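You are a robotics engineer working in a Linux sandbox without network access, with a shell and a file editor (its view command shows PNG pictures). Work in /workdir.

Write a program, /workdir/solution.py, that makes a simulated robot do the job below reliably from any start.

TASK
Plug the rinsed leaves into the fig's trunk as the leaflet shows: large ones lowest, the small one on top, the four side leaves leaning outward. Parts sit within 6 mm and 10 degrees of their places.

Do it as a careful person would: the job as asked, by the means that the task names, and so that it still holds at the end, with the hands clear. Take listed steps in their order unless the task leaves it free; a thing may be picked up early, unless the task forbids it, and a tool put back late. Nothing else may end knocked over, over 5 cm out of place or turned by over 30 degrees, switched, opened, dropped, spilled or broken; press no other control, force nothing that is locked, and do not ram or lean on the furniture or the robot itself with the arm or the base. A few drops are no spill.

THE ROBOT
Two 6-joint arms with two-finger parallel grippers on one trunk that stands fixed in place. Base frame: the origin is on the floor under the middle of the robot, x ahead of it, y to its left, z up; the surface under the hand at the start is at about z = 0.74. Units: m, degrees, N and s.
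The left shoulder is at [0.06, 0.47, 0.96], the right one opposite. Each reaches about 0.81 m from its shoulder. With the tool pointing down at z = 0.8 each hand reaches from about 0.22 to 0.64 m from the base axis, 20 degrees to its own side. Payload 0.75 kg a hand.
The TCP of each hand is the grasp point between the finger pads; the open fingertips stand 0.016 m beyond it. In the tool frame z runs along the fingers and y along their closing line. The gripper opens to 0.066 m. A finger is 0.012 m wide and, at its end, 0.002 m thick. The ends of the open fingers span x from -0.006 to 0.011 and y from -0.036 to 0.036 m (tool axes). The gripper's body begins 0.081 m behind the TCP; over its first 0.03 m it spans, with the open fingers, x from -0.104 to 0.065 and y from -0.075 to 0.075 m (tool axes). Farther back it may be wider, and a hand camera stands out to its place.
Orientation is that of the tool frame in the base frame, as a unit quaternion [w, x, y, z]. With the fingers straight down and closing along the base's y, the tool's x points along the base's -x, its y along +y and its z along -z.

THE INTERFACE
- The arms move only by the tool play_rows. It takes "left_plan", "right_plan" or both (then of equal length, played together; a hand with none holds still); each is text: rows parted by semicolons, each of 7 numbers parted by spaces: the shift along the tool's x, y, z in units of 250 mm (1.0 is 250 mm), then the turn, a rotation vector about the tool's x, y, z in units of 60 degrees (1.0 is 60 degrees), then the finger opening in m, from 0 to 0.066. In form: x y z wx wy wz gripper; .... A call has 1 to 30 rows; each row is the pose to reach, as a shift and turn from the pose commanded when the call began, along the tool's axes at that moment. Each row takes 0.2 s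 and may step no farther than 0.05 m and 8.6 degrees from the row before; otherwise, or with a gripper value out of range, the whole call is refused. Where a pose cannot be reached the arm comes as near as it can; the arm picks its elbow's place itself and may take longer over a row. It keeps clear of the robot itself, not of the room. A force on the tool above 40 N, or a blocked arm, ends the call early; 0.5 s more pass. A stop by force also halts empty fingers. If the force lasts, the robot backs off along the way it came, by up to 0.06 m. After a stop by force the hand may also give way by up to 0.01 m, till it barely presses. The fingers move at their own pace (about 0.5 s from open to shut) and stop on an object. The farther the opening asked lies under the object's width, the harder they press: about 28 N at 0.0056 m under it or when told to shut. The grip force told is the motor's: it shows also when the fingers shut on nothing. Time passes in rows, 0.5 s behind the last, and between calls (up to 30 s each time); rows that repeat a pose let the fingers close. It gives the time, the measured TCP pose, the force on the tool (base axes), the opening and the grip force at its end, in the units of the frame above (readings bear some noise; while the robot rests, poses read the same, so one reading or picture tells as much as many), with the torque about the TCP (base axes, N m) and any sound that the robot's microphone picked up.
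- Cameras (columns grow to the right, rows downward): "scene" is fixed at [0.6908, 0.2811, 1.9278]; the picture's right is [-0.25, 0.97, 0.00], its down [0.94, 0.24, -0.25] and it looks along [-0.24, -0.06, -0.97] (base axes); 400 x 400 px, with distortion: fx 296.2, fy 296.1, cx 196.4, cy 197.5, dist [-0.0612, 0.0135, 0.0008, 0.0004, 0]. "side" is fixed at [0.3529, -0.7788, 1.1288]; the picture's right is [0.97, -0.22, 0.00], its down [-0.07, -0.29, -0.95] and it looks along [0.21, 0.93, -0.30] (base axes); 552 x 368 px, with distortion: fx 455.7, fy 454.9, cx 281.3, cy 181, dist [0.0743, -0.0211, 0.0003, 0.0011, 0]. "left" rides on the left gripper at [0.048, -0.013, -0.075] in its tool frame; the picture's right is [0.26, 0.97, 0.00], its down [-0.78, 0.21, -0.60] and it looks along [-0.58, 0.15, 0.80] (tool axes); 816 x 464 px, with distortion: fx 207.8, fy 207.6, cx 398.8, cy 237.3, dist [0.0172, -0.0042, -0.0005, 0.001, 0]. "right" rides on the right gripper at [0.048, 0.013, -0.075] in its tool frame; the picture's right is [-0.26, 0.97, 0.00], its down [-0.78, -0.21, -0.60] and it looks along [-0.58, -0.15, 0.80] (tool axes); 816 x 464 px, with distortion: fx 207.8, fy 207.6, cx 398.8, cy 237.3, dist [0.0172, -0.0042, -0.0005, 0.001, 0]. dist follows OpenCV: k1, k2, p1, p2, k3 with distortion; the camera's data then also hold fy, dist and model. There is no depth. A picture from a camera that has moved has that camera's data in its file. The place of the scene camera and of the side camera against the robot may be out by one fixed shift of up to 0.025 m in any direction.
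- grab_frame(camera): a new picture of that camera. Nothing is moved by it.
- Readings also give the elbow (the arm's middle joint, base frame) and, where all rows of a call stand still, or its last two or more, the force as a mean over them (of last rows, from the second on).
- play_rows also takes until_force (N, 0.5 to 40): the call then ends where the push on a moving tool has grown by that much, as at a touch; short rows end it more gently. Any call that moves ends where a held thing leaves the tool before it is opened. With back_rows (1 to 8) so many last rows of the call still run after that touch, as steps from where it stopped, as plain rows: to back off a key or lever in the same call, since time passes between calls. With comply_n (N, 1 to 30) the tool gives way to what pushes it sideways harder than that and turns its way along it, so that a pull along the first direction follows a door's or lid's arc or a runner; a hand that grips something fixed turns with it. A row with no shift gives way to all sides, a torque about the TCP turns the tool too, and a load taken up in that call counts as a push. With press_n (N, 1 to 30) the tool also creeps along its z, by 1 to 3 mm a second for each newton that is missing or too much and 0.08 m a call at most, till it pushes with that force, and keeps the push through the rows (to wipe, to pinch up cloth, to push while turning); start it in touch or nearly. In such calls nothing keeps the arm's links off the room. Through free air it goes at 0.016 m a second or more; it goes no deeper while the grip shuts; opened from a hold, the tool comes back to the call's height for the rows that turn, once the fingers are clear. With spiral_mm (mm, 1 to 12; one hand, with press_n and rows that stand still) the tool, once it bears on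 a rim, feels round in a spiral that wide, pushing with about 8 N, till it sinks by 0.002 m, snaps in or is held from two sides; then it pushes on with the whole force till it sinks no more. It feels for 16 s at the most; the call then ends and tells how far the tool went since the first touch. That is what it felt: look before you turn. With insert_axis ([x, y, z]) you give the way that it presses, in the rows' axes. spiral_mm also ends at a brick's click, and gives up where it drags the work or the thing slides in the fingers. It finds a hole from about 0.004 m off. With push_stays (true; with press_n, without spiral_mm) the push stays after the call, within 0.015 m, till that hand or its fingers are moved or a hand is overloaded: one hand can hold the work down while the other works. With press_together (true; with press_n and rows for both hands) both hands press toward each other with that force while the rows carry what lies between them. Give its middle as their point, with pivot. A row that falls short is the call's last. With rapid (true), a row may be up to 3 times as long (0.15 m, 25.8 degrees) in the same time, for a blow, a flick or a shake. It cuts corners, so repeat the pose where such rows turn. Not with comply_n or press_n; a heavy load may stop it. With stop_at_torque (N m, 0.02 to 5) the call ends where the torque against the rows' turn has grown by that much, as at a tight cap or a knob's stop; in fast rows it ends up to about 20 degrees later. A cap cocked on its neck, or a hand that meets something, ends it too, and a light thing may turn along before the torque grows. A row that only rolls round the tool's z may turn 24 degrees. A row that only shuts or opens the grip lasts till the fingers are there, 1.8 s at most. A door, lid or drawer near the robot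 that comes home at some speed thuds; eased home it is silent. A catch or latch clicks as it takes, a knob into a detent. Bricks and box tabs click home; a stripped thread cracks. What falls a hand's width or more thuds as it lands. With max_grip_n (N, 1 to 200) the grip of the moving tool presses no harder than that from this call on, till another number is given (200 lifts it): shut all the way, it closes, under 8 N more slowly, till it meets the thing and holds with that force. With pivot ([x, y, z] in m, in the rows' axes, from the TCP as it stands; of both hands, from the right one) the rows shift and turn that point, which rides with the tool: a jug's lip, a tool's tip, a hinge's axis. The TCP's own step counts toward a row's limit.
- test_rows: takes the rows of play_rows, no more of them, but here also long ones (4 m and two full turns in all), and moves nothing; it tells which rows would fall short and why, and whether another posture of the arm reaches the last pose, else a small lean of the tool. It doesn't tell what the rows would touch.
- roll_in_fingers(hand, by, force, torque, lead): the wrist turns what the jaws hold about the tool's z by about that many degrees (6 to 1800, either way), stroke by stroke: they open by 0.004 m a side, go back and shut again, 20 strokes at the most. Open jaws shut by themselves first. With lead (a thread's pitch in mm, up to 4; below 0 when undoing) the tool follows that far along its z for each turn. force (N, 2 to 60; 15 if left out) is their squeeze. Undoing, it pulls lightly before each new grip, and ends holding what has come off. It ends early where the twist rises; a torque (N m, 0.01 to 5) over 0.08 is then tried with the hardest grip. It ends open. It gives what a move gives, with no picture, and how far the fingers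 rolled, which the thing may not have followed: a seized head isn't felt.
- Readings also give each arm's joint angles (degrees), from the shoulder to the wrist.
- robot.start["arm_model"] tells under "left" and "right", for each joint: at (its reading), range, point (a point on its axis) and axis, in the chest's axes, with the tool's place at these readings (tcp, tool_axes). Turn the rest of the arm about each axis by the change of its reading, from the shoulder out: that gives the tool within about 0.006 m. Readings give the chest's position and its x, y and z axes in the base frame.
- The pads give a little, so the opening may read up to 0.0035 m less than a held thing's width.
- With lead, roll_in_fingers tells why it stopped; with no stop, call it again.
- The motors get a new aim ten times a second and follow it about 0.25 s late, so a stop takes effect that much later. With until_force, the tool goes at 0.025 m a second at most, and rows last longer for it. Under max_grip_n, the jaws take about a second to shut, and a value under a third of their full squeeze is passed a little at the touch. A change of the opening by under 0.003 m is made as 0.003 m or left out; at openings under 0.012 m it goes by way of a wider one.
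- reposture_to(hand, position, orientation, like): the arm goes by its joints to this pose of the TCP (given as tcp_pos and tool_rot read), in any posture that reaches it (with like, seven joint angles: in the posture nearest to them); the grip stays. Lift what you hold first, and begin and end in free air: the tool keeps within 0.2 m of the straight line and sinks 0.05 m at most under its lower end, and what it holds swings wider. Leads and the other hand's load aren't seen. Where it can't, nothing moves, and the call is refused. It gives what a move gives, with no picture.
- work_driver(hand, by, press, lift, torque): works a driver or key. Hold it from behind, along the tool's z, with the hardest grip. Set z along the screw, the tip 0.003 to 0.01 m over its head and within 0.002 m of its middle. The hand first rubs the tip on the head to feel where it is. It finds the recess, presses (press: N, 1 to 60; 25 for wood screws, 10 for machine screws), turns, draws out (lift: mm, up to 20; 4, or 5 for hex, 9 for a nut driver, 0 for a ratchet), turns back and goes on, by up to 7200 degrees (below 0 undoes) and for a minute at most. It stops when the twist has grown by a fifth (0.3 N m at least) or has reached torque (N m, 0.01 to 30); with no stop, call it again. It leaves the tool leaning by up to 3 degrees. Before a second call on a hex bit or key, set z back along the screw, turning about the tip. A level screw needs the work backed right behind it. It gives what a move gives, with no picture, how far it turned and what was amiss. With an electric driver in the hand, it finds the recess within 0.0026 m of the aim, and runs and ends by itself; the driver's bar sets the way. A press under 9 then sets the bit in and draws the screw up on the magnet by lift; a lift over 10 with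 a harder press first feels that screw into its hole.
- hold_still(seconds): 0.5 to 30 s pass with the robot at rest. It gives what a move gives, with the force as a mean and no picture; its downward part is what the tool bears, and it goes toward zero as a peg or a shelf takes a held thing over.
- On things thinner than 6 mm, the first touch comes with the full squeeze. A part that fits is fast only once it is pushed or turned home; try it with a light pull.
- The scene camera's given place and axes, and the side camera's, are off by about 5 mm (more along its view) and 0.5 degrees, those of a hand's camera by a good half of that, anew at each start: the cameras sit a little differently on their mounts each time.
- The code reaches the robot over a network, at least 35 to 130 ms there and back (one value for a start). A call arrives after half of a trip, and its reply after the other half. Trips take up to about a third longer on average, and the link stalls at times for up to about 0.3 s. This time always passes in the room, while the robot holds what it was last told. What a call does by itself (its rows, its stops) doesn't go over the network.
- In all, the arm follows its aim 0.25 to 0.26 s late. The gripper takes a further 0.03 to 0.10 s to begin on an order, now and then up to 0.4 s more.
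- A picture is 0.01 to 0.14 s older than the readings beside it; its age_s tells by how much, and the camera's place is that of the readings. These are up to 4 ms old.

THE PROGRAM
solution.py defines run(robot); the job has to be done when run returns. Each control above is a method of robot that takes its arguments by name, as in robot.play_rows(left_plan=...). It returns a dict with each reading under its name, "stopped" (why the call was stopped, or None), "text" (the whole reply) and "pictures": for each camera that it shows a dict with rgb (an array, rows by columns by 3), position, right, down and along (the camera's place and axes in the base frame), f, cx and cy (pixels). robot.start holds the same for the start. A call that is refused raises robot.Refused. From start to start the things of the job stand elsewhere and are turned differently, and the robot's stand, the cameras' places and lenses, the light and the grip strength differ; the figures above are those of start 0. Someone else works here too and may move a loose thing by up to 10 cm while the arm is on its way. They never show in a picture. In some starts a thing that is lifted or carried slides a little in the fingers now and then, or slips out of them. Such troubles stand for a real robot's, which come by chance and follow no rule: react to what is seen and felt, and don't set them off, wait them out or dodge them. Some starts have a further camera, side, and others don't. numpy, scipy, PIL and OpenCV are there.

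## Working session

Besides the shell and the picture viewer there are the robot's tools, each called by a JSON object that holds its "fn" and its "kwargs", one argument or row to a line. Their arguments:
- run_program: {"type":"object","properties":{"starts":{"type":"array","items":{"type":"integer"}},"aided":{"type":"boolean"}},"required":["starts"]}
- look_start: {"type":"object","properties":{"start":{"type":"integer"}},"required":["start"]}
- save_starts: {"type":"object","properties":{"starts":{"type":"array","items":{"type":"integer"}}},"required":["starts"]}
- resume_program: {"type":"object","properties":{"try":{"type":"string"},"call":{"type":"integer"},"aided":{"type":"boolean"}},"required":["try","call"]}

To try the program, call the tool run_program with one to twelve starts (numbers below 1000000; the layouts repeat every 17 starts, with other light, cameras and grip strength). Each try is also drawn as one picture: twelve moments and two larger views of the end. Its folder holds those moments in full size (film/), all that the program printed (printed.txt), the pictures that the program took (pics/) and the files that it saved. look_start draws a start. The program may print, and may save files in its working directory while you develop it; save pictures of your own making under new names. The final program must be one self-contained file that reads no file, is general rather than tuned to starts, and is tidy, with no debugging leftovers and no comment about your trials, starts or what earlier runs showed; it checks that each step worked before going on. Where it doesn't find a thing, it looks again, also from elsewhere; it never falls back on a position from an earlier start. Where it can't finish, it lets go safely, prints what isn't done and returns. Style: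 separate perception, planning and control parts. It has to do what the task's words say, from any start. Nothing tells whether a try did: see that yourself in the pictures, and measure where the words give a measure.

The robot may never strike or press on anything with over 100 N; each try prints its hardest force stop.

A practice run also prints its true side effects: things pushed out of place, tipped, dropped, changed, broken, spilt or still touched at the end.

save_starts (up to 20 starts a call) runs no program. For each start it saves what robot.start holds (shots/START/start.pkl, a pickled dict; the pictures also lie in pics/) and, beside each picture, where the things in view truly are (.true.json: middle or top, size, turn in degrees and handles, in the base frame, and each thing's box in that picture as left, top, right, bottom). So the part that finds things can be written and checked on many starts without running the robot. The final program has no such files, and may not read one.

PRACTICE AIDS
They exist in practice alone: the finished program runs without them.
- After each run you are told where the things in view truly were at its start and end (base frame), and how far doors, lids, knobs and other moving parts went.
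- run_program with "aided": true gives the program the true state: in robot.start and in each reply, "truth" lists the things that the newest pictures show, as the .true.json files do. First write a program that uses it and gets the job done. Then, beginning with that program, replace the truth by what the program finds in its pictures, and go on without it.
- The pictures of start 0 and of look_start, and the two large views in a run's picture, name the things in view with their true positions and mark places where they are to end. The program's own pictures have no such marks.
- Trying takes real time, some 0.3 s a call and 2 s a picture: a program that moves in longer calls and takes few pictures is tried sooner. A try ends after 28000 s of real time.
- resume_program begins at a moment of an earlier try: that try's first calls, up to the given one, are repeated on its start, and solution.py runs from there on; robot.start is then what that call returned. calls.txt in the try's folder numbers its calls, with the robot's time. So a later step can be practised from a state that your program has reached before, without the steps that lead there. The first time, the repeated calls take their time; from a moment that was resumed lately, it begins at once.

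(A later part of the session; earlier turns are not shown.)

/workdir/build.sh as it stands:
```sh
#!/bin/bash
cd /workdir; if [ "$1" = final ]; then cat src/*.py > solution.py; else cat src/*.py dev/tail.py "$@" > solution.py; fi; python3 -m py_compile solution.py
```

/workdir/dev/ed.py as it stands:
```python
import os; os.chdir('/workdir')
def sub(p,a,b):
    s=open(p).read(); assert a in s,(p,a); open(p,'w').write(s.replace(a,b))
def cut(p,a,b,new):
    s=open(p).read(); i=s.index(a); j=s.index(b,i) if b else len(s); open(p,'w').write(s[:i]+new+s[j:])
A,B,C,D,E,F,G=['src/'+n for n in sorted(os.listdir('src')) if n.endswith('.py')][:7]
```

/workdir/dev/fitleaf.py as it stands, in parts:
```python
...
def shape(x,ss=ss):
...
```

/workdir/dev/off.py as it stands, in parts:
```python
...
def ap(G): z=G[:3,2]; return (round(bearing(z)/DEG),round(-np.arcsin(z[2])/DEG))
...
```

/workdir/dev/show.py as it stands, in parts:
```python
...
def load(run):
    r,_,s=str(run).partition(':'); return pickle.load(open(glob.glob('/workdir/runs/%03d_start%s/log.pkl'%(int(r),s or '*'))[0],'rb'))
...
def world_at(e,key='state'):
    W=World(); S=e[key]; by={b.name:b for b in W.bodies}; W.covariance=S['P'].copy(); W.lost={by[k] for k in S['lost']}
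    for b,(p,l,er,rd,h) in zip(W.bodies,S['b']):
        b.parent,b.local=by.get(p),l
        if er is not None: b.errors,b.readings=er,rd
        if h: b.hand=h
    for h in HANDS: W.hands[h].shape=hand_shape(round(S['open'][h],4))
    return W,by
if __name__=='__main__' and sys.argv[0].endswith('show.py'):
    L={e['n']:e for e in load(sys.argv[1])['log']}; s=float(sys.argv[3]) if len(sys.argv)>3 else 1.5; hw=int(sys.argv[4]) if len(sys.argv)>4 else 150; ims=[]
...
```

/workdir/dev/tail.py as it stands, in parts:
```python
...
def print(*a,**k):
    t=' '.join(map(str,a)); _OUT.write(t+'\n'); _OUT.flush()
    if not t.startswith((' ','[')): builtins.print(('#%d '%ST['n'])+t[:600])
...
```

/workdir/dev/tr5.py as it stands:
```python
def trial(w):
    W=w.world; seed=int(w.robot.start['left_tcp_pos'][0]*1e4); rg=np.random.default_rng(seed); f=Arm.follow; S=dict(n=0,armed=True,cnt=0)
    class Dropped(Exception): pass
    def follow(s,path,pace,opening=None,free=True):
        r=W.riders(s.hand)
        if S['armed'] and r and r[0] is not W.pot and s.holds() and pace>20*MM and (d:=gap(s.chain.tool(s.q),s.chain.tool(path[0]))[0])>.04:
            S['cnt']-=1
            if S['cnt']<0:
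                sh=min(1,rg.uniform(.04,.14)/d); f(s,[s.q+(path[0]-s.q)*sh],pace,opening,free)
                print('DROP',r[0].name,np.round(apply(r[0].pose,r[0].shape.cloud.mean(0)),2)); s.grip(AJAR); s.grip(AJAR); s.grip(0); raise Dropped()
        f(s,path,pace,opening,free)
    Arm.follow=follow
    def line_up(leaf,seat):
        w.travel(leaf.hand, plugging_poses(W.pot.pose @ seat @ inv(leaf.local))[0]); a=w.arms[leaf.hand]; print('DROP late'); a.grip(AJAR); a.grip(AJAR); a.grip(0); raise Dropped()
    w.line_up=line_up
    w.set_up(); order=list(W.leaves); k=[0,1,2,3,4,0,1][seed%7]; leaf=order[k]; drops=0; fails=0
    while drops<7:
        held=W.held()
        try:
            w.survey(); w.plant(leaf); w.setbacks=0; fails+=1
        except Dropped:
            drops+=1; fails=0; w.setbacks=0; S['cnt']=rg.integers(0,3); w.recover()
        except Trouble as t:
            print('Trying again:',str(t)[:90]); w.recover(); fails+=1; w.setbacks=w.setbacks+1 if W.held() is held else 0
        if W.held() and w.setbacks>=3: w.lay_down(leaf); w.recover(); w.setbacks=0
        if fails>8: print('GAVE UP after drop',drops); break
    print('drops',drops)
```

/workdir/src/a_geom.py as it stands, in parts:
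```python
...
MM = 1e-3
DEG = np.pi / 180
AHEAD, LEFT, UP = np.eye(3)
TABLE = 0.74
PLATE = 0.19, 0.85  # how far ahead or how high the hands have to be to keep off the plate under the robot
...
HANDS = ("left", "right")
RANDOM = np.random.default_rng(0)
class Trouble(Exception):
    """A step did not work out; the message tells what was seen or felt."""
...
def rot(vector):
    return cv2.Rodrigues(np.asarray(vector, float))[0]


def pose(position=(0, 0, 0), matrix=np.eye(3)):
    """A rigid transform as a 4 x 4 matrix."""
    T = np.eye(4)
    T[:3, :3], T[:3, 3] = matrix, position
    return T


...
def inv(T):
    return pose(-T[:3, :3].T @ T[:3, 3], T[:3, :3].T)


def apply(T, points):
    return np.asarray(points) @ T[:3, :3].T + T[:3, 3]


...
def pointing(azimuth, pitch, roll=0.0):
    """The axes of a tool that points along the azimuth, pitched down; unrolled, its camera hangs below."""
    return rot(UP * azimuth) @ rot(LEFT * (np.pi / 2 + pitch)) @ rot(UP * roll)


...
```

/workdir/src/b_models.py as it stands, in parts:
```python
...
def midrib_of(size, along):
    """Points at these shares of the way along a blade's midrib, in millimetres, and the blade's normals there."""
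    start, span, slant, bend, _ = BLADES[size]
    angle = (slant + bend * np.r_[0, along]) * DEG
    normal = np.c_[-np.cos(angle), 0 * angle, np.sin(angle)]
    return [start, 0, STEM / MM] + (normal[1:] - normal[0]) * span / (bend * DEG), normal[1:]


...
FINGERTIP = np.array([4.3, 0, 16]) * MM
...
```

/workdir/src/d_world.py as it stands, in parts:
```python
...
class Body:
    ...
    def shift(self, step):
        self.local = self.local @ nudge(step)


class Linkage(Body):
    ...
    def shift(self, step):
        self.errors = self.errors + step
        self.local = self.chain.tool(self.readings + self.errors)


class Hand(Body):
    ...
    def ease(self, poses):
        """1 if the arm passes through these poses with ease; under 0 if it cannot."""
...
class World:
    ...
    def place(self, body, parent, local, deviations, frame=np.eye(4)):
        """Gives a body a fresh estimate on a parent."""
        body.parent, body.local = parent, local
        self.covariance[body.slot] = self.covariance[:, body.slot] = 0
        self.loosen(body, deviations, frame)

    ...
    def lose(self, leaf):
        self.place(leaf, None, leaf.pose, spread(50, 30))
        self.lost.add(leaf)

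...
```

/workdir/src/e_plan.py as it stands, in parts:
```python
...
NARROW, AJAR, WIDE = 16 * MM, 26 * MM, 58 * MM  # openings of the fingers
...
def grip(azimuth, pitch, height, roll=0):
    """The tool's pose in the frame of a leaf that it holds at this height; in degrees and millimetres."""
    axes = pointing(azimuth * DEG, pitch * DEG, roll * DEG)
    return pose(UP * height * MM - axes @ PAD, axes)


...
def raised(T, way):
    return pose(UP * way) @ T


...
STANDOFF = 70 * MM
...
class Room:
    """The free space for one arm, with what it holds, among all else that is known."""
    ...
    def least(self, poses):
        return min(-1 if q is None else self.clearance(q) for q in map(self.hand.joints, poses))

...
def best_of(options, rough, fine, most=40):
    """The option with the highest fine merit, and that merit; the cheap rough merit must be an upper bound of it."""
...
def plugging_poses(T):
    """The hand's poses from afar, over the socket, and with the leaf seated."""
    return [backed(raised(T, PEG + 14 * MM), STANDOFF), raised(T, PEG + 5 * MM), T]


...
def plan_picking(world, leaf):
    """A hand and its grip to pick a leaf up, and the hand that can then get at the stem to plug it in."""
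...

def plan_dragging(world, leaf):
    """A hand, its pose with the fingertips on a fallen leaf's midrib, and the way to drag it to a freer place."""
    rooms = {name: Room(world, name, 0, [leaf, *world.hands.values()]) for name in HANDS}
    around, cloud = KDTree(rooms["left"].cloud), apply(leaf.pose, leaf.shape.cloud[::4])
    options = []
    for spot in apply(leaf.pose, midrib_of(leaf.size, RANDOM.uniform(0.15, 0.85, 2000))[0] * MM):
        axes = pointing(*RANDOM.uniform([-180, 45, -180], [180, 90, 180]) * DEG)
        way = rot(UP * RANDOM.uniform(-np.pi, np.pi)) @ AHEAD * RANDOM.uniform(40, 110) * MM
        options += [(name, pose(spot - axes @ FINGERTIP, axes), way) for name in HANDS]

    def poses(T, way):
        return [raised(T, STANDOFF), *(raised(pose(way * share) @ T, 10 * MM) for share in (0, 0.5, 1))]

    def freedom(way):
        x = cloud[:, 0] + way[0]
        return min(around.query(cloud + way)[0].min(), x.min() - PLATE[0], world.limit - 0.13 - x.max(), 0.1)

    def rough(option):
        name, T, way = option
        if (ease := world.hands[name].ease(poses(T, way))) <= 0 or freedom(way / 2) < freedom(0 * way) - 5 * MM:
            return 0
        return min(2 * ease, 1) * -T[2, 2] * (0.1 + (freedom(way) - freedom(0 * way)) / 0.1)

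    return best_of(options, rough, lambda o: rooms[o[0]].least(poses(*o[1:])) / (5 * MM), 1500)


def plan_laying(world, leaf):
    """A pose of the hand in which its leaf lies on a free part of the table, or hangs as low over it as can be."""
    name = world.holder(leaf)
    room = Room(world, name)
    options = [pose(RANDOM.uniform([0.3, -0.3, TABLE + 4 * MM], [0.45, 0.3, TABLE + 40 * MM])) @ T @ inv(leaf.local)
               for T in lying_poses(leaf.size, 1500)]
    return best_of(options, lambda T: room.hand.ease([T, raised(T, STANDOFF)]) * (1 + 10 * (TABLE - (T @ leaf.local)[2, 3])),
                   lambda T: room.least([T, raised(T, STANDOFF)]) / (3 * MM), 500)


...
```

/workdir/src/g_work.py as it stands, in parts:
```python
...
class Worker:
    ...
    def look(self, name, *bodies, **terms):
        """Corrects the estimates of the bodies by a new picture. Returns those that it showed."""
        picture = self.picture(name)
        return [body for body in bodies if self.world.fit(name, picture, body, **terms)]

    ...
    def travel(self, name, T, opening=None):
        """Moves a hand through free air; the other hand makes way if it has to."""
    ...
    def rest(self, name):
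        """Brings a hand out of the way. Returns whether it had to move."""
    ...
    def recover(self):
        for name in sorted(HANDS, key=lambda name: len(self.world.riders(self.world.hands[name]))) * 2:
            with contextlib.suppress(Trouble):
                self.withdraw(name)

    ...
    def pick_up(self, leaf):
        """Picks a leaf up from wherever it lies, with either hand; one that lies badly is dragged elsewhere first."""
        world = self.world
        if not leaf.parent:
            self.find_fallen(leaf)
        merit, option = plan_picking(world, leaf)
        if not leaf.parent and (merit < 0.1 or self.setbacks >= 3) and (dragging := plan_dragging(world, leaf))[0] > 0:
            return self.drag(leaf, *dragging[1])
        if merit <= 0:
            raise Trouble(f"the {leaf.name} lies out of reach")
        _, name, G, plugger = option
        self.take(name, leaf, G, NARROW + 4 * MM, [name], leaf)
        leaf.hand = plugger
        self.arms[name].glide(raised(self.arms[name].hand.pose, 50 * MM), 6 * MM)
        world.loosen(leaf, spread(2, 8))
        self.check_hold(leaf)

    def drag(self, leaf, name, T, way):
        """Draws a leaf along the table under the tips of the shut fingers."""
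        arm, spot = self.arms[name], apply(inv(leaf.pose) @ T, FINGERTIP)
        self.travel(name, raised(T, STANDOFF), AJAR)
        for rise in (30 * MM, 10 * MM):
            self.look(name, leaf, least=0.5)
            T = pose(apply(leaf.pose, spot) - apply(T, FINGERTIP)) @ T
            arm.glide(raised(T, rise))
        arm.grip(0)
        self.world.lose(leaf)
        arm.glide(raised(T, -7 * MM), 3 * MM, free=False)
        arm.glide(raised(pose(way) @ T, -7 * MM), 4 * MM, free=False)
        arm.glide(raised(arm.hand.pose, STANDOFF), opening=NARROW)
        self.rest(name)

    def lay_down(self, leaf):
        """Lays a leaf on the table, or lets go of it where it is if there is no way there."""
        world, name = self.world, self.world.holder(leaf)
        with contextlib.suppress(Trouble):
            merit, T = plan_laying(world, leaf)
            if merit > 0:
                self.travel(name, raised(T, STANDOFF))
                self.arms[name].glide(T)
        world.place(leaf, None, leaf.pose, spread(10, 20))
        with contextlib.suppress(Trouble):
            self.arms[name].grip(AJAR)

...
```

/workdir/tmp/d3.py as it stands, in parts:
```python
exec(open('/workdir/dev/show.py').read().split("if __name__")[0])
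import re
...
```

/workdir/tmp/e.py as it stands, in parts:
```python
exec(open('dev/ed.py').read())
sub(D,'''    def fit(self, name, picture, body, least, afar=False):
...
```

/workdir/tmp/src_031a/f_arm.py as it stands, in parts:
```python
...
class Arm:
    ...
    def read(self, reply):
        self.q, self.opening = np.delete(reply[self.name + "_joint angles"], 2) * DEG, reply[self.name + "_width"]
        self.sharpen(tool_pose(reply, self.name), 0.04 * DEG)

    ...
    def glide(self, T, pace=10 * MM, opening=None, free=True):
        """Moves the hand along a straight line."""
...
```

```bash
cd /workdir && python3 - <<'EOF'
exec(open('dev/ed.py').read())
cut(E,'def plan_dragging(world, leaf):','def plan_laying','''def plan_shoving(world, leaf):
    """A hand, its pose with the fingertips beside a fallen leaf, and the way to go to shove the leaf to a freer place."""
    hands = world.hands
    beside = {name: Room(world, name, NARROW, hands.values()) for name in HANDS}
    ahead = {name: Room(world, name, NARROW, [leaf, *hands.values()]) for name in HANDS}
    around, cloud = KDTree(ahead["left"].cloud), apply(leaf.pose, leaf.shape.cloud[::4])

    def freedom(shift):
        x = cloud[:, 0] + shift[0]
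        return min(around.query(cloud + shift)[0].min(), x.min() - PLATE[0], world.limit - 0.13 - x.max(), 0.1) / 0.1

    def poses(T, way):
        return [raised(T, STANDOFF), T, pose(way / 2) @ T, pose(way) @ T, raised(pose(way) @ T, STANDOFF)]

    options, present = [], freedom(0 * UP)
    for x, y, _ in apply(leaf.pose, midrib_of(leaf.size, RANDOM.uniform(0, 0.9, 1000))[0] * MM):
        toward, far = rot(UP * RANDOM.uniform(-np.pi, np.pi)) @ AHEAD, RANDOM.uniform(30, 90) * MM
        if freedom(toward * far / 2) > present - 0.05:
            merit = 0.3 + freedom(toward * far) - present
            for azimuth, pitch, roll, run_up in RANDOM.uniform([-180, 40, -180, 30], [180, 90, 180, 70], (3, 4)):
                axes = pointing(azimuth * DEG, pitch * DEG, roll * DEG)
                T = pose([x, y, TABLE + 10 * MM] - toward * run_up * MM - axes @ FINGERTIP, axes)
                options += [(merit, name, T, toward * (far + (run_up - 20) * MM)) for name in HANDS]
    return best_of(options, lambda o: o[0] * min(2 * hands[o[1]].ease(poses(*o[2:])), 1),
                   lambda o: beside[o[1]].least([o[2]]) > 3 * MM and ahead[o[1]].least(poses(*o[2:])) / (4 * MM), 2000)


''')
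cut(G,'    def drag(self','    def lay_down','''    def shove(self, leaf, name, T, way):
        """Shoves a leaf along the table with the fingertips."""
        arm = self.arms[name]
        self.travel(name, raised(T, STANDOFF), NARROW)
        self.look(name, leaf, least=0.5)
        self.world.lose(leaf)
        arm.glide(T, 6 * MM, free=False)
        arm.glide(pose(way) @ T, 5 * MM, free=False)
        arm.glide(raised(pose(way) @ T, STANDOFF))
        self.rest(name)

''')
sub(G,"is dragged elsewhere first","is shoved elsewhere first")
sub(G,'''(dragging := plan_dragging(world, leaf))[0] > 0:
            return self.drag(leaf, *dragging[1])''','''(shove := plan_shoving(world, leaf))[0] > 0:
            return self.shove(leaf, *shove[1][1:])''')
sub('dev/tail.py'," drag "," shove ")
sub('dev/tr5.py',"S['cnt']=rg.integers(0,3); w.recover()","S['cnt']=rg.integers(0,3); S['armed']=False; w.recover(); S['armed']=True")
sub('dev/tr5.py',"    print('drops',drops)","    print('drops',drops); S['armed']=False")
sub('dev/tr5.py',"k=[0,1,2,3,4,0,1][seed%7]","k=[0,1,3,0,1,2,4][seed%7]")
sub('dev/tr5.py',"        w.travel(leaf.hand, plugging_poses(W.pot.pose @ seat @ inv(leaf.local))[0]); a=w.arms[leaf.hand]; print('DROP late'); a.grip(AJAR); a.grip(AJAR); a.grip(0); raise Dropped()","        S['cnt']=0; w.travel(leaf.hand, plugging_poses(W.pot.pose @ seat @ inv(leaf.local))[0]); raise Trouble('no drop')")
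sub('dev/tr5.py',"s.grip(AJAR); s.grip(AJAR); s.grip(0)","s.grip(WIDE); s.grip(WIDE); s.grip(0)")
sub('dev/tr5.py',"if fails>8:","if fails>6:")
EOF
./build.sh dev/tr5.py; cat > tmp/d4.py <<'EOF'
exec(open('/workdir/dev/show.py').read().split("if __name__")[0])
for run,n in (('31:61',70),('31:61',111),('31:62',41),('31:64',95),('31:65',60),('31:65',65),('31:67',20),('29:47',None),('29:46',None)):
    L={e['n']:e for e in load(run)['log']}
    es=[L[n]] if n else [e for e in L.values() if e['fits'] and e['name']!='scene' and e['fits'][-1][1] and e['fits'][0][0] in e['state']['lost']][-9::3]
    for e in es:
        while 'after' not in e or 'leaf' not in e['fits'][-1][0]: e=L[e['n']-1]
        W,by=world_at(e,'after'); leaf=by[e['fits'][-1][0]]; W.lost.discard(leaf); W.limit=L[8]['state']['b'][[b.name for b in W.bodies].index('pot')][1][0,3]+.13
        t=time.time(); m,o=plan_picking(W,leaf); t1=time.time(); m2,o2=plan_shoving(W,leaf)
        print(run,e['n'],leaf.size,'mid',apply(leaf.pose,leaf.shape.cloud.mean(0)).round(2),'stem',leaf.pose[:3,3].round(2),'pick %.2f shove %.2f'%(m,m2),o2 and (o2[1],ap(o2[2]),(o2[3]*1e3).round()),'t %.0f %.0f'%(t1-t,time.time()-t1))
EOF
python3 tmp/d4.py
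```

```text
31:61 70 medium mid [0.67 0.08 0.75] stem [0.73 0.07 0.77] pick -inf shove 0.31 ('left', (-5, 53), array([-50., -56.,   0.])) t 0 3
31:61 111 medium mid [0.56 0.13 0.74] stem [0.61 0.15 0.75] pick -0.29 shove 0.45 ('left', (-105, 66), array([-28., -84.,   0.])) t 0 2
31:62 41 large mid [0.73 0.04 0.76] stem [ 0.69 -0.02  0.76] pick -inf shove -inf None t 0 1
31:64 95 small mid [0.62 0.02 0.75] stem [0.67 0.02 0.75] pick -inf shove 0.00 ('left', (-62, 40), array([-63., -58.,   0.])) t 0 1
31:65 60 large mid [0.28 0.   0.76] stem [ 0.21 -0.01  0.75] pick 0.01 shove 0.77 ('right', (113, 75), array([ 66., 104.,   0.])) t 1 5
31:65 65 large mid [0.28 0.   0.76] stem [ 0.21 -0.01  0.75] pick 0.02 shove 0.82 ('right', (106, 61), array([85., 54.,  0.])) t 1 5
31:67 20 large mid [0.33 0.16 0.76] stem [0.4  0.15 0.74] pick -0.05 shove 0.84 ('left', (-115, 70), array([  -1., -120.,    0.])) t 1 2
29:47 124 medium mid [0.25 0.02 0.75] stem [ 0.28 -0.03  0.77] pick 0.92 shove 0.98 ('right', (-173, 70), array([ 98., -51.,   0.])) t 0 4
29:47 203 medium mid [0.22 0.09 0.75] stem [0.17 0.12 0.77] pick -0.27 shove 0.91 ('left', (-163, 72), array([82., 73.,  0.])) t 0 3
29:47 219 small mid [0.24 0.04 0.75] stem [0.21 0.07 0.75] pick -0.03 shove 0.62 ('left', (-104, 68), array([107.,  51.,   0.])) t 1 1
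29:46 65 large mid [ 0.53 -0.18  0.75] stem [ 0.46 -0.17  0.77] pick 0.81 shove 0.19 ('right', (71, 53), array([24., 48.,  0.])) t 0 1
29:46 144 medium mid [0.18 0.04 0.76] stem [ 0.16 -0.01  0.75] pick -0.45 shove 0.00 ('left', (32, 60), array([129., -10.,   0.])) t 1 7
29:46 184 medium mid [0.44 0.37 0.76] stem [0.44 0.42 0.76] pick 0.29 shove 1.11 ('left', (-110, 78), array([ 50., 120.,   0.])) t 0 1
```

```bash
cd /workdir; ls; wc -l src/*; cat build.sh; cat dev/tr5.py; cat dev/tail.py
```

```text
__pycache__
build.sh
dev
pics
runs
sheet.py
shots
solution.py
src
start0
tmp
  169 src/a_geom.py
  174 src/b_models.py
  186 src/c_vision.py
  297 src/d_world.py
  403 src/e_plan.py
  132 src/f_arm.py
  508 src/g_work.py
 1869 total
#!/bin/bash
cd /workdir; if [ "$1" = final ]; then cat src/*.py > solution.py; else cat src/*.py dev/tail.py "$@" > solution.py; fi; python3 -m py_compile solution.py
def trial(w):
    W=w.world; seed=int(w.robot.start['left_tcp_pos'][0]*1e4); rg=np.random.default_rng(seed); f=Arm.follow; S=dict(n=0,armed=True,cnt=0)
    class Dropped(Exception): pass
    def follow(s,path,pace,opening=None,free=True):
        r=W.riders(s.hand)
        if S['armed'] and r and r[0] is not W.pot and s.holds() and pace>20*MM and (d:=gap(s.chain.tool(s.q),s.chain.tool(path[0]))[0])>.04:
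            S['cnt']-=1
            if S['cnt']<0:
                sh=min(1,rg.uniform(.04,.14)/d); f(s,[s.q+(path[0]-s.q)*sh],pace,opening,free)
                print('DROP',r[0].name,np.round(apply(r[0].pose,r[0].shape.cloud.mean(0)),2)); s.grip(WIDE); s.grip(WIDE); s.grip(0); raise Dropped()
        f(s,path,pace,opening,free)
    Arm.follow=follow
    def line_up(leaf,seat):
        S['cnt']=0; w.travel(leaf.hand, plugging_poses(W.pot.pose @ seat @ inv(leaf.local))[0]); raise Trouble('no drop')
    w.line_up=line_up
    w.set_up(); order=list(W.leaves); k=[0,1,3,0,1,2,4][seed%7]; leaf=order[k]; drops=0; fails=0
    while drops<7:
        held=W.held()
        try:
            w.survey(); w.plant(leaf); w.setbacks=0; fails+=1
        except Dropped:
            drops+=1; fails=0; w.setbacks=0; S['cnt']=rg.integers(0,3); S['armed']=False; w.recover(); S['armed']=True
        except Trouble as t:
            print('Trying again:',str(t)[:90]); w.recover(); fails+=1; w.setbacks=w.setbacks+1 if W.held() is held else 0
        if W.held() and w.setbacks>=3: w.lay_down(leaf); w.recover(); w.setbacks=0
        if fails>6: print('GAVE UP after drop',drops); break
    print('drops',drops); S['armed']=False


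# ---- development logging
import pickle,time,traceback,re
np.set_printoptions(precision=2,suppress=True,linewidth=220)
U6=np.repeat([1e3,1/DEG],3); LOG=[]; MOVES=[]; ST={'n':0,'calls':0,'t':0}
class Spy:
    def __init__(s,r): s.r=r; s.start=r.start; s.Refused=r.Refused
    def __getattr__(s,k):
        def f(**a):
            rep=getattr(s.r,k)(**a); ST['calls']+=1; ST['t']=rep.get('t',ST['t']); ST['rep']=rep
            if rep.get('stopped') or 'short' in rep['text']: print('   !!',ST['calls'],rep['stopped'],'|',re.sub(r'\w+_(tool_rot|ft_torque|elbow|grip_force): .*','',rep['text']).replace('\n',' ')[:900])
            return rep
        return f
def _wrap(cls,name,pre=None,post=None):
    f=getattr(cls,name)
    def g(s,*a,**k):
        c=pre(s,*a,**k) if pre else None; r=f(s,*a,**k)
        if post: post(s,c,r,*a,**k)
        return r
    setattr(cls,name,g)
def _pic(s,c,r,name):
    if name in HANDS:
        cam=inv(s.arms[name].chain.tool(s.arms[name].q))@r.pose; dd=step_of(inv(ST.setdefault('m'+name,cam))@cam)*U6
        pass
    ST['n']+=1; d=dict(ST['rep']['pictures'][name]); d['rgb']=cv2.imencode('.png',d['rgb'])[1]
    LOG.append(dict(n=ST['n'],name=name,pic=d,truth=ST['rep'].get('truth'),call=ST['calls'],q={h:a.q for h,a in s.arms.items()},fits=[],state=_state(s.world)))
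def _state(W): return dict(P=W.covariance.copy(),lost=[b.name for b in W.lost],b=[(b.parent.name if b.parent else None,b.local.copy(),getattr(b,'errors',None),getattr(b,'readings',None),getattr(b,'hand',None)) for b in W.bodies],open={h:a.opening for h,a in ST['W'].arms.items()})
_wrap(Worker,'picture',post=_pic)
def _ref(s,c,r,T,cov,st): ST['ref']=ST.get('ref',[])+[(s.count,r[2],r[0],float(r[0]@np.linalg.solve(cov,r[0])),s.project(T@nudge(r[0]))[0],np.sqrt(np.diag(r[1])))]
_wrap(Outline,'refine',post=_ref)
def _fit(s,c,r,name,pic,b,least=.4,afar=False):
    fs=ST.get('ref'); f=fs and fs[0]; w=False
    for g,lead in zip((fs or [])[1:],[x[2] for x in s.doubts(b,afar)]):
        if g[1]>max(f[1]+lead,.6): f=g; w=True
    e=LOG[-1]; e['fits'].append((b.name,r,f,inv(s.cameras[name].pose)@b.pose)); e['after']=_state(s)
    print('   #%d %s sees %s: %s'%(ST['n'],name[0],b.name[:11],r)+(' n%d s%.2f%s m%.0f %s'%(f[0],f[1],' WIDE(%.2f)'%fs[0][1] if w else '',f[3],np.round(f[2]*U6,1)) if f else ''))
_wrap(World,'fit',pre=lambda *a,**k:ST.pop('ref',None),post=_fit)
def _nm(x): return x.name if isinstance(x,Body) else x if isinstance(x,str) else ''
for _n in 'set_up survey carry_pot push_pot draw hand_over line_up enter push_home inspect search find_fallen shove lay_down check_hold take let_go travel view rest withdraw plant recover pick_up put_pot_back leave'.split():
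    if hasattr(Worker,_n): _wrap(Worker,_n,pre=lambda s,*a,_n=_n,**k:print('%s[c%d t%.0f r%.0f cpu%.0f] %s %s'%(' ' if _n in('take','check_hold','let_go','travel','rest','view','withdraw') else '',ST['calls'],ST['t'],time.time()-ST['t0'],time.process_time(),_n,' '.join(filter(None,map(_nm,a)))),flush=True))
def _fol(s,c,r,path,*a,**k): MOVES.append((s.name,c,path,s.q,s.aim,k.get('free',a[2] if len(a)>2 else True)))
_wrap(Arm,'follow',pre=lambda s,*a,**k:s.q,post=_fol)
def _err(s,T): return np.round(np.r_[(s.hand.pose[:3,3]-T[:3,3])*1e3,gap(s.hand.pose,T)[1]/DEG],1)
_wrap(Arm,'glide',post=lambda s,c,r,T,*a,**k:print('    glide',s.name[0],_err(s,T),'F',np.round(ST['rep'][s.name+'_ft_force'])))
_wrap(Arm,'settle',pre=lambda s,T,*a,**k:(ST['calls'],_err(s,T)),post=lambda s,c,r,T,*a,**k:ST['calls']>c[0] and print('    settle',c[1],'x%d'%(ST['calls']-c[0]),_err(s,T)))
_wrap(Arm,'grip',post=lambda s,c,r,o:print('    grip',s.name[0],o,'->',s.opening))
def _watch(s,c,r,names,*bs,**k):
    W=s.world
    for b in bs:
        if b in W.leaves:
            if W.pot in bs:
                seat=min(SEATS[b.size],key=lambda T:gap(W.pot.pose@T,b.pose)[1]); print('    in seat',np.round(step_of(inv(W.pot.pose@seat)@b.pose)*U6,1),'tip',np.round(apply(inv(W.pot.pose@seat)@b.pose,-UP*PEG)*1e3,1),'pot tilt %.1f'%(np.arccos(min(1,W.pot.pose[2,2]))/DEG))
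            elif b.parent in W.hands.values():
                G=inv(b.local); print('    held az %.0f pitch %.0f roll %.0f pad'%(bearing(G[:3,2])/DEG,-np.arcsin(G[2,2])/DEG,np.arcsin(G[2,1])/DEG),np.round(apply(G,PAD)*1e3,1))
_wrap(Worker,'watch',post=_watch)
def _restore(w,path,n):
    e=[e for e in pickle.load(open(path,'rb'))['log'] if e['n']==n][0]; S=e['after']; W=w.world; by={b.name:b for b in W.bodies}
    W.covariance=S['P']; W.lost={by[k] for k in S['lost']}
    for b,(p,l,er,rd,h) in zip(W.bodies,S['b']):
        b.parent,b.local=by.get(p),l
        if er is not None: b.errors,b.readings=er,rd
        if h: b.hand=h
    for a in w.arms.values(): a.read(w.robot.start)
import builtins
_OUT=open('trace.txt','w'); _SUM=[]
def print(*a,**k):
    t=' '.join(map(str,a)); _OUT.write(t+'\n'); _OUT.flush()
    if not t.startswith((' ','[')): builtins.print(('#%d '%ST['n'])+t[:600])
def run(robot):
    ST['t0']=time.time(); w=ST['W']=Worker(Spy(robot))
    try: (globals().get('trial') or Worker.work)(w); w.leave()
    except Trouble as e: print('TROUBLE',e,[f.name for f in traceback.extract_tb(e.__traceback__) if f.name!='g'])
    except Exception: traceback.print_exc(file=__import__('sys').stdout)
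    print('undone',[l.name for l in w.undone()],'back',w.pot_is_back(),w.home is not None and np.round(np.array(astray(w.world.pot.pose,w.home))/[MM,DEG]),'END calls',ST['calls'],'pics',ST['n'],'t',ST['t'],'real',round(time.time()-ST['t0']),'cpu',round(time.process_time()))
    pickle.dump(dict(log=LOG,moves=MOVES),open('log.pkl','wb'))
```

```bash
cd /workdir; cat src/a_geom.py src/b_models.py
```

```text
"""Plugs five artificial leaves into the sockets of a potted fig trunk.

The hand cameras track models of the pot, the drying blocks, the leaves and the fingers. The pot is
slid to where both arms reach all its sockets. Each leaf is drawn out of its block, re-gripped with
the help of the other hand where the plant leaves no room for the first grip, and plugged in. At the
end the pot is pushed back to its place.
"""
import collections
import contextlib
import dataclasses
import functools
import itertools

import cv2
import numpy as np
from scipy.spatial import ConvexHull, KDTree
from scipy.spatial.transform import Rotation

MM = 1e-3
DEG = np.pi / 180
AHEAD, LEFT, UP = np.eye(3)
TABLE = 0.74
PLATE = 0.19, 0.85  # how far ahead or how high the hands have to be to keep off the plate under the robot
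MAST = 0.075  # how far the hands keep from the robot's upright axis
HANDS = ("left", "right")
RANDOM = np.random.default_rng(0)


class Trouble(Exception):
    """A step did not work out; the message tells what was seen or felt."""


# ==================================================================== geometry

def unit(v):
    v = np.asarray(v, float)
    return v / np.maximum(np.linalg.norm(v, axis=-1, keepdims=True), 1e-12)


def length(v):
    return np.linalg.norm(v, axis=-1)


def wrap(angle):
    return (angle + np.pi) % (2 * np.pi) - np.pi


def rot(vector):
    return cv2.Rodrigues(np.asarray(vector, float))[0]


def pose(position=(0, 0, 0), matrix=np.eye(3)):
    """A rigid transform as a 4 x 4 matrix."""
    T = np.eye(4)
    T[:3, :3], T[:3, 3] = matrix, position
    return T


def upright(position, yaw):
    return pose(position, rot(UP * yaw))


def inv(T):
    return pose(-T[:3, :3].T @ T[:3, 3], T[:3, :3].T)


def apply(T, points):
    return np.asarray(points) @ T[:3, :3].T + T[:3, 3]


def nudge(step):
    """The transform of a step of six numbers: a shift and a rotation vector."""
    return pose(step[:3], rot(step[3:]))


def step_of(T):
    return np.r_[T[:3, 3], Rotation.from_matrix(T[:3, :3]).as_rotvec()]


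def gap(A, B):
    """The distance and the angle between two poses."""
    cosine = (np.sum(A[:3, :3] * B[:3, :3]) - 1) / 2
    return length(A[:3, 3] - B[:3, 3]), np.arccos(np.clip(cosine, -1, 1))


def between(A, B, share):
    return A @ nudge(step_of(inv(A) @ B) * share)


def adjoint(T):
    """Maps a small step in the frame T to the same step in the outer frame."""
    R = T[:3, :3]
    return np.block([[R, np.cross(T[:3, 3], R.T).T], [np.zeros((3, 3)), R]])


def heading(T):
    return np.arctan2(T[1, 0], T[0, 0])


def bearing(v):
    return np.arctan2(v[1], v[0])


def pointing(azimuth, pitch, roll=0.0):
    """The axes of a tool that points along the azimuth, pitched down; unrolled, its camera hangs below."""
    return rot(UP * azimuth) @ rot(LEFT * (np.pi / 2 + pitch)) @ rot(UP * roll)


def corners(centre, half):
    return np.array(list(itertools.product((-1, 1), repeat=3))) * half + centre


def ring(radius, height, count=16, centre=(0, 0)):
    a = np.arange(count) * 2 * np.pi / count
    return np.c_[centre[0] + radius * np.cos(a), centre[1] + radius * np.sin(a), np.full(count, height)]


class Chain:
    """The kinematics of one arm: waist, shoulder, elbow, forearm roll, wrist bend, wrist roll."""

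    UPPER, FOREARM, HAND = np.array([0.0596, 0, 0.3]), 0.3, 0.1997
    LOW = np.array([-100, -60, 2, -175, -105, -175]) * DEG
    HIGH = np.array([100, 70, 165, 175, 0, 175]) * DEG

    def __init__(self, name):
        self.sign = -1 if name == "left" else 1
        self.shoulder = np.array([0.06, -0.47 * self.sign, 0.96])

    def links(self, q):
        """The tool's pose, with the direction of each joint's axis and a point on it."""
        waist = rot(UP * self.sign * q[0])
        elbow = self.shoulder + waist @ rot(LEFT * q[1]) @ self.UPPER
        fore = waist @ rot(LEFT * (q[1] + q[2] - np.pi / 2)) @ rot(AHEAD * self.sign * q[3])
        wrist = elbow + fore[:, 0] * self.FOREARM
        hand = fore @ rot(LEFT * q[4]) @ rot(AHEAD * self.sign * q[5])
        axes = [UP * self.sign, waist[:, 1], waist[:, 1], fore[:, 0] * self.sign, fore[:, 1], hand[:, 0] * self.sign]
        points = [self.shoulder, self.shoulder, elbow, wrist, wrist, wrist]
        return pose(wrist + hand[:, 0] * self.HAND, hand[:, ::-1] * [-1, 1, 1]), np.array(axes), np.array(points)

    def tool(self, q):
        return self.links(q)[0]

    def jacobian(self, q):
        """The step of the tool, in its own axes, for a turn of each joint."""
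        T, axes, points = self.links(q)
        return np.vstack([(np.cross(axes, T[:3, 3] - points) @ T[:3, :3]).T, (axes @ T[:3, :3]).T])

    def joints(self, T):
        """The posture, wrist bent back, that puts the tool at T; None if it is too far away."""
        wrist = T[:3, 3] - T[:3, 2] * self.HAND - self.shoulder
        upper, kink = length(self.UPPER), np.arctan2(self.UPPER[0], self.UPPER[2])
        cosine = (wrist @ wrist - upper ** 2 - self.FOREARM ** 2) / (2 * upper * self.FOREARM)
        if abs(cosine) >= 1:
            return None
        bend = np.arccos(cosine)
        lift = np.arctan2(np.hypot(*wrist[:2]), wrist[2]) - np.arctan2(self.FOREARM * np.sin(bend),
                                                                      upper + self.FOREARM * cosine)
        fore = rot(UP * bearing(wrist)) @ rot(LEFT * (lift + bend - np.pi / 2))
        M = fore.T @ (T[:3, 2::-1] * [1, 1, -1])
        return np.array([self.sign * bearing(wrist), lift - kink, bend + kink, self.sign * np.arctan2(-M[1, 0], M[2, 0]),
                         -np.arccos(np.clip(M[0, 0], -1, 1)), self.sign * np.arctan2(-M[0, 1], -M[0, 2])])

    def leeway(self, q):
        """How far a posture stays from the joints' stops, a stretched elbow and a straight wrist."""
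        if q is None:
            return -np.pi
        return min(np.min(q - self.LOW), np.min(self.HIGH - q), -q[4] - 12 * DEG, (q[2] - 24 * DEG) / 2)



# ==================================================================== models of the things

UNSEEN, SHOOT, BLADE, BLACK, CLAY, WOOD, BARK = range(7)  # the looks of a part; UNSEEN ones are not tracked


@dataclasses.dataclass
class Shape:
    """A union of convex parts."""

    planes: np.ndarray  # the faces of all parts, part by part
    counts: np.ndarray  # the number of faces of each part
    tones: np.ndarray  # the look of each part
    edges: np.ndarray  # samples along the edges: the point, the stretch it stands for, the normals of both faces
    owners: np.ndarray  # the part of each sample
    cloud: np.ndarray  # points spread over the surface

    @staticmethod
    def convex(points, tone, grain):
        hull = ConvexHull(points)
        edges = []
        for face, neighbours in enumerate(hull.neighbors):
            for corner, other in enumerate(neighbours):
                normals = hull.equations[[face, other], :3]
                if face < other and normals[0] @ normals[1] < 0.9999:
                    a, b = points[np.delete(hull.simplices[face], corner)]
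                    count = int(length(b - a) / (grain / 2)) + 1
                    edges += [[a + (b - a) * (k + 0.5) / count, (b - a) / count, *normals] for k in range(count)]
        edges = np.array(edges)
        shares = RANDOM.dirichlet(np.ones(3), int(8 * hull.area / grain ** 2) + 8)
        cloud = np.vstack([edges[:, 0], *(shares @ points[simplex] for simplex in hull.simplices)])
        cloud = cloud[np.unique(np.round(cloud / grain), axis=0, return_index=True)[1]]
        bounds = np.r_[np.c_[np.eye(3), -points.max(0)], np.c_[-np.eye(3), points.min(0)]]
        planes = np.unique(np.r_[hull.equations, bounds].round(6) + 0.0, axis=0)
        return Shape(planes, np.array([len(planes)]), np.array([tone]), edges, np.zeros(len(edges), int), cloud)

    @staticmethod
    def union(shapes):
        firsts = np.cumsum([0] + [len(s.counts) for s in shapes])
        shapes = [dataclasses.replace(s, owners=s.owners + first) for s, first in zip(shapes, firsts)]
        return Shape(*(np.concatenate([getattr(s, f.name) for s in shapes]) for f in dataclasses.fields(Shape)))

    def moved(self, T):
        edges = (self.edges.reshape(-1, 3) @ T[:3, :3].T).reshape(-1, 4, 3)
        edges[:, 0] += T[:3, 3]
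        return dataclasses.replace(self, planes=self.planes @ inv(T), edges=edges, cloud=apply(T, self.cloud))

    def firsts(self):
        return np.cumsum(self.counts) - self.counts

    def bounds(self):
        return self.cloud.min(0), self.cloud.max(0)

    def distance(self, points, most=40 * MM):
        """How near the nearest of the points comes; rather too little than too much."""
        points = points[np.all((points > self.bounds[0] - most) & (points < self.bounds[1] + most), 1)]
        heights = points @ self.planes[:, :3].T + self.planes[:, 3]
        return np.maximum.reduceat(heights, self.firsts, 1).min(initial=most)

    def hits(self, eye, points):
        """For the ray from the eye through each point and for each part: how far out it enters, or infinity."""
        slopes = unit(points - eye) @ self.planes[:, :3].T + 1e-12
        spans = -(self.planes[:, :3] @ eye + self.planes[:, 3]) / slopes
        enter = np.maximum.reduceat(np.where(slopes < 0, spans, -np.inf), self.firsts, 1)
        leave = np.minimum.reduceat(np.where(slopes > 0, spans, np.inf), self.firsts, 1)
        return np.where((enter < leave) & (enter > 0), enter, np.inf)


def box(centre, half, tone=UNSEEN, grain=8):
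    """A cuboid, from millimetres."""
    return Shape.convex(corners(centre, half) * MM, tone, grain * MM)


def solid(points, tone=UNSEEN, grain=3):
    """The hull of several sets of points, from millimetres."""
    return Shape.convex(np.vstack(points) * MM, tone, grain * MM)


PEG, STEM = 18 * MM, 27 * MM  # their lengths below and above a leaf's origin; a leaf leans along its x
BLADES = {"large": (1.5, 135, 37, 54, 40.5),  # start of the midrib, its length, first slant, bend; half width
          "medium": (1.0, 103.5, 25, 45, 32),
          "small": (0.3, 76, 8, 30, 24)}


def midrib_of(size, along):
    """Points at these shares of the way along a blade's midrib, in millimetres, and the blade's normals there."""
    start, span, slant, bend, _ = BLADES[size]
    angle = (slant + bend * np.r_[0, along]) * DEG
    normal = np.c_[-np.cos(angle), 0 * angle, np.sin(angle)]
    return [start, 0, STEM / MM] + (normal[1:] - normal[0]) * span / (bend * DEG), normal[1:]


@functools.cache
def leaf_shape(size):
    along = np.array([0, 0.04, 0.1, 0.2, 0.3, 0.4, 0.5, 0.6, 0.7, 0.8, 0.88, 0.95, 1])
    width = np.array([0.05, 0.25, 0.43, 0.64, 0.705, 0.77, 0.93, 1, 0.955, 0.82, 0.635, 0.39, 0.04]) * BLADES[size][-1]
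    midrib, normal = midrib_of(size, along)
    parts = [box([0, 0, -9], [2.75, 2.75, 9], SHOOT, 3), solid([ring(4.22, 0), ring(4.17, 15), ring(3.05, 27)], SHOOT)]
    for side in (LEFT, -LEFT):
        margin = midrib + width[:, None] * (side + 0.2 * normal)
        for k in range(len(along) - 1):
            quad = np.r_[midrib[k:k + 2], margin[k:k + 2]]
            parts.append(solid([quad + 0.4 * normal[k], quad - 0.4 * normal[k]], BLADE, 6))
    return Shape.union(parts)


LYING = {"large": [(0.57, 0, -0.82), (-0.53, 0.57, 0.63)],  # up, in a fallen leaf's frame: on its back, and arched
         "medium": [(0.78, 0, -0.63), (-0.69, 0.57, 0.45)],
         "small": [(0.97, 0, -0.24), (-0.84, 0.5, 0.21)]}


def lying_poses(size, count, tilt=0.0):
    """Random poses in which a leaf comes to rest about the origin of a table; tilted, it leans on something."""
    ups, poses = unit(sorted({(x, side * y, z) for x, y, z in LYING[size] for side in (1, -1)})), []
    for up in unit(ups[np.arange(count) % len(ups)] + RANDOM.normal(size=(count, 3)) * tilt):
        ahead = unit(np.cross(LEFT, up))
        axes = rot(UP * RANDOM.uniform(-np.pi, np.pi)) @ [ahead, np.cross(up, ahead), up]
        points = leaf_shape(size).cloud @ axes.T
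        poses.append(pose(-np.r_[points[:, :2].mean(0), points[:, 2].min()], axes))
    return poses


SEATS = {"large": [upright([0, side * 28 * MM, 118 * MM], side * 90 * DEG) for side in (1, -1)],
         "medium": [upright([side * 28 * MM, 0, 146 * MM], (1 - side) * 90 * DEG) for side in (1, -1)],
         "small": [upright([0, 0, 178 * MM], turn * DEG) for turn in (0, 180)]}
POT_RADIUS = 52 * MM


@functools.cache
def pot_shape():
    parts = [solid([ring(44, 0, 36), ring(POT_RADIUS / MM, 80, 36)], CLAY, 8), solid([ring(7.9, 78), ring(6, 155)], BARK)]
    for seat in SEATS["large"] + SEATS["medium"] + SEATS["small"][:1]:
        parts.append(box([0, 0, -11.5], [5.95, 5.95, 11.5], SHOOT, 3).moved(seat))
    for seat in SEATS["large"] + SEATS["medium"]:
        parts.append(solid([corners([0, 0, -25], [4, 4, 2]), corners([-6, 0, -30], 4), corners([-22, 0, -37], 4)]).moved(seat))
    return Shape.union(parts)


BLOCK_TOP = 22 * MM
BLOCKS = {"long block": (125, {"large": -105, "small": 0, "medium": 105}),  # half length; the leaves' holes
          "short block": (72.5, {"large": 52.5, "medium": -52.5})}


def block_shape(half_length):
    return box([0, 0, 11], [28, half_length, 11], WOOD)


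PAD = np.array([3.7, 0, 8]) * MM  # the point of the tool's frame at which the pads take a stem
FINGERTIP = np.array([4.3, 0, 16]) * MM


@functools.cache
def hand_parts():
    """The finger on the side of +y, with its pad at y = 0, the other finger, and the gripper's body."""
    stations = np.array([(16, 9.2, -0.6, 0, 1.8), (-30, 18.2, -17.9, 4.7, 22.4), (-37, 19.6, -20.4, 5.4, 24.9),
                         (-44, 27, -23, 6.1, 25.7), (-52, 28, -25.7, 6.9, 26.7), (-57, 24, -24, 7.3, 27.3),
                         (-70, 20, -22, 7, 28)])
    sections = np.array([[(x, y, s[0]) for x in s[1:3] for y in s[3:]] for s in stations])
    fingers = [Shape.union([solid(sections[k:k + 2] * [1, side, 1], BLACK if k < 4 else UNSEEN, 4 if k < 1 else 7)
                            for k in range(len(sections) - 1)]) for side in (1, -1)]
    housing = [(x, y, z) for x, z in ((-38, -103), (-38, -131), (-97, -95), (-107, -116), (-68, -135)) for y in (-24, 24)]
    body = [box([0, 0, -84], [20, 75, 14], grain=12), box([46, 0, -84], [20, 27, 15], grain=12),
            box([-5, 0, -110], [34, 21, 24], grain=12), solid([housing], grain=12),
            solid([ring(34, -130, 8), ring(34, -225, 8)], grain=14)]
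    return *fingers, Shape.union(body)


@functools.lru_cache(32)
def hand_shape(opening):
    one, other, body = hand_parts()
    return Shape.union([one.moved(pose(LEFT * opening / 2)), other.moved(pose(-LEFT * opening / 2)), body])
```

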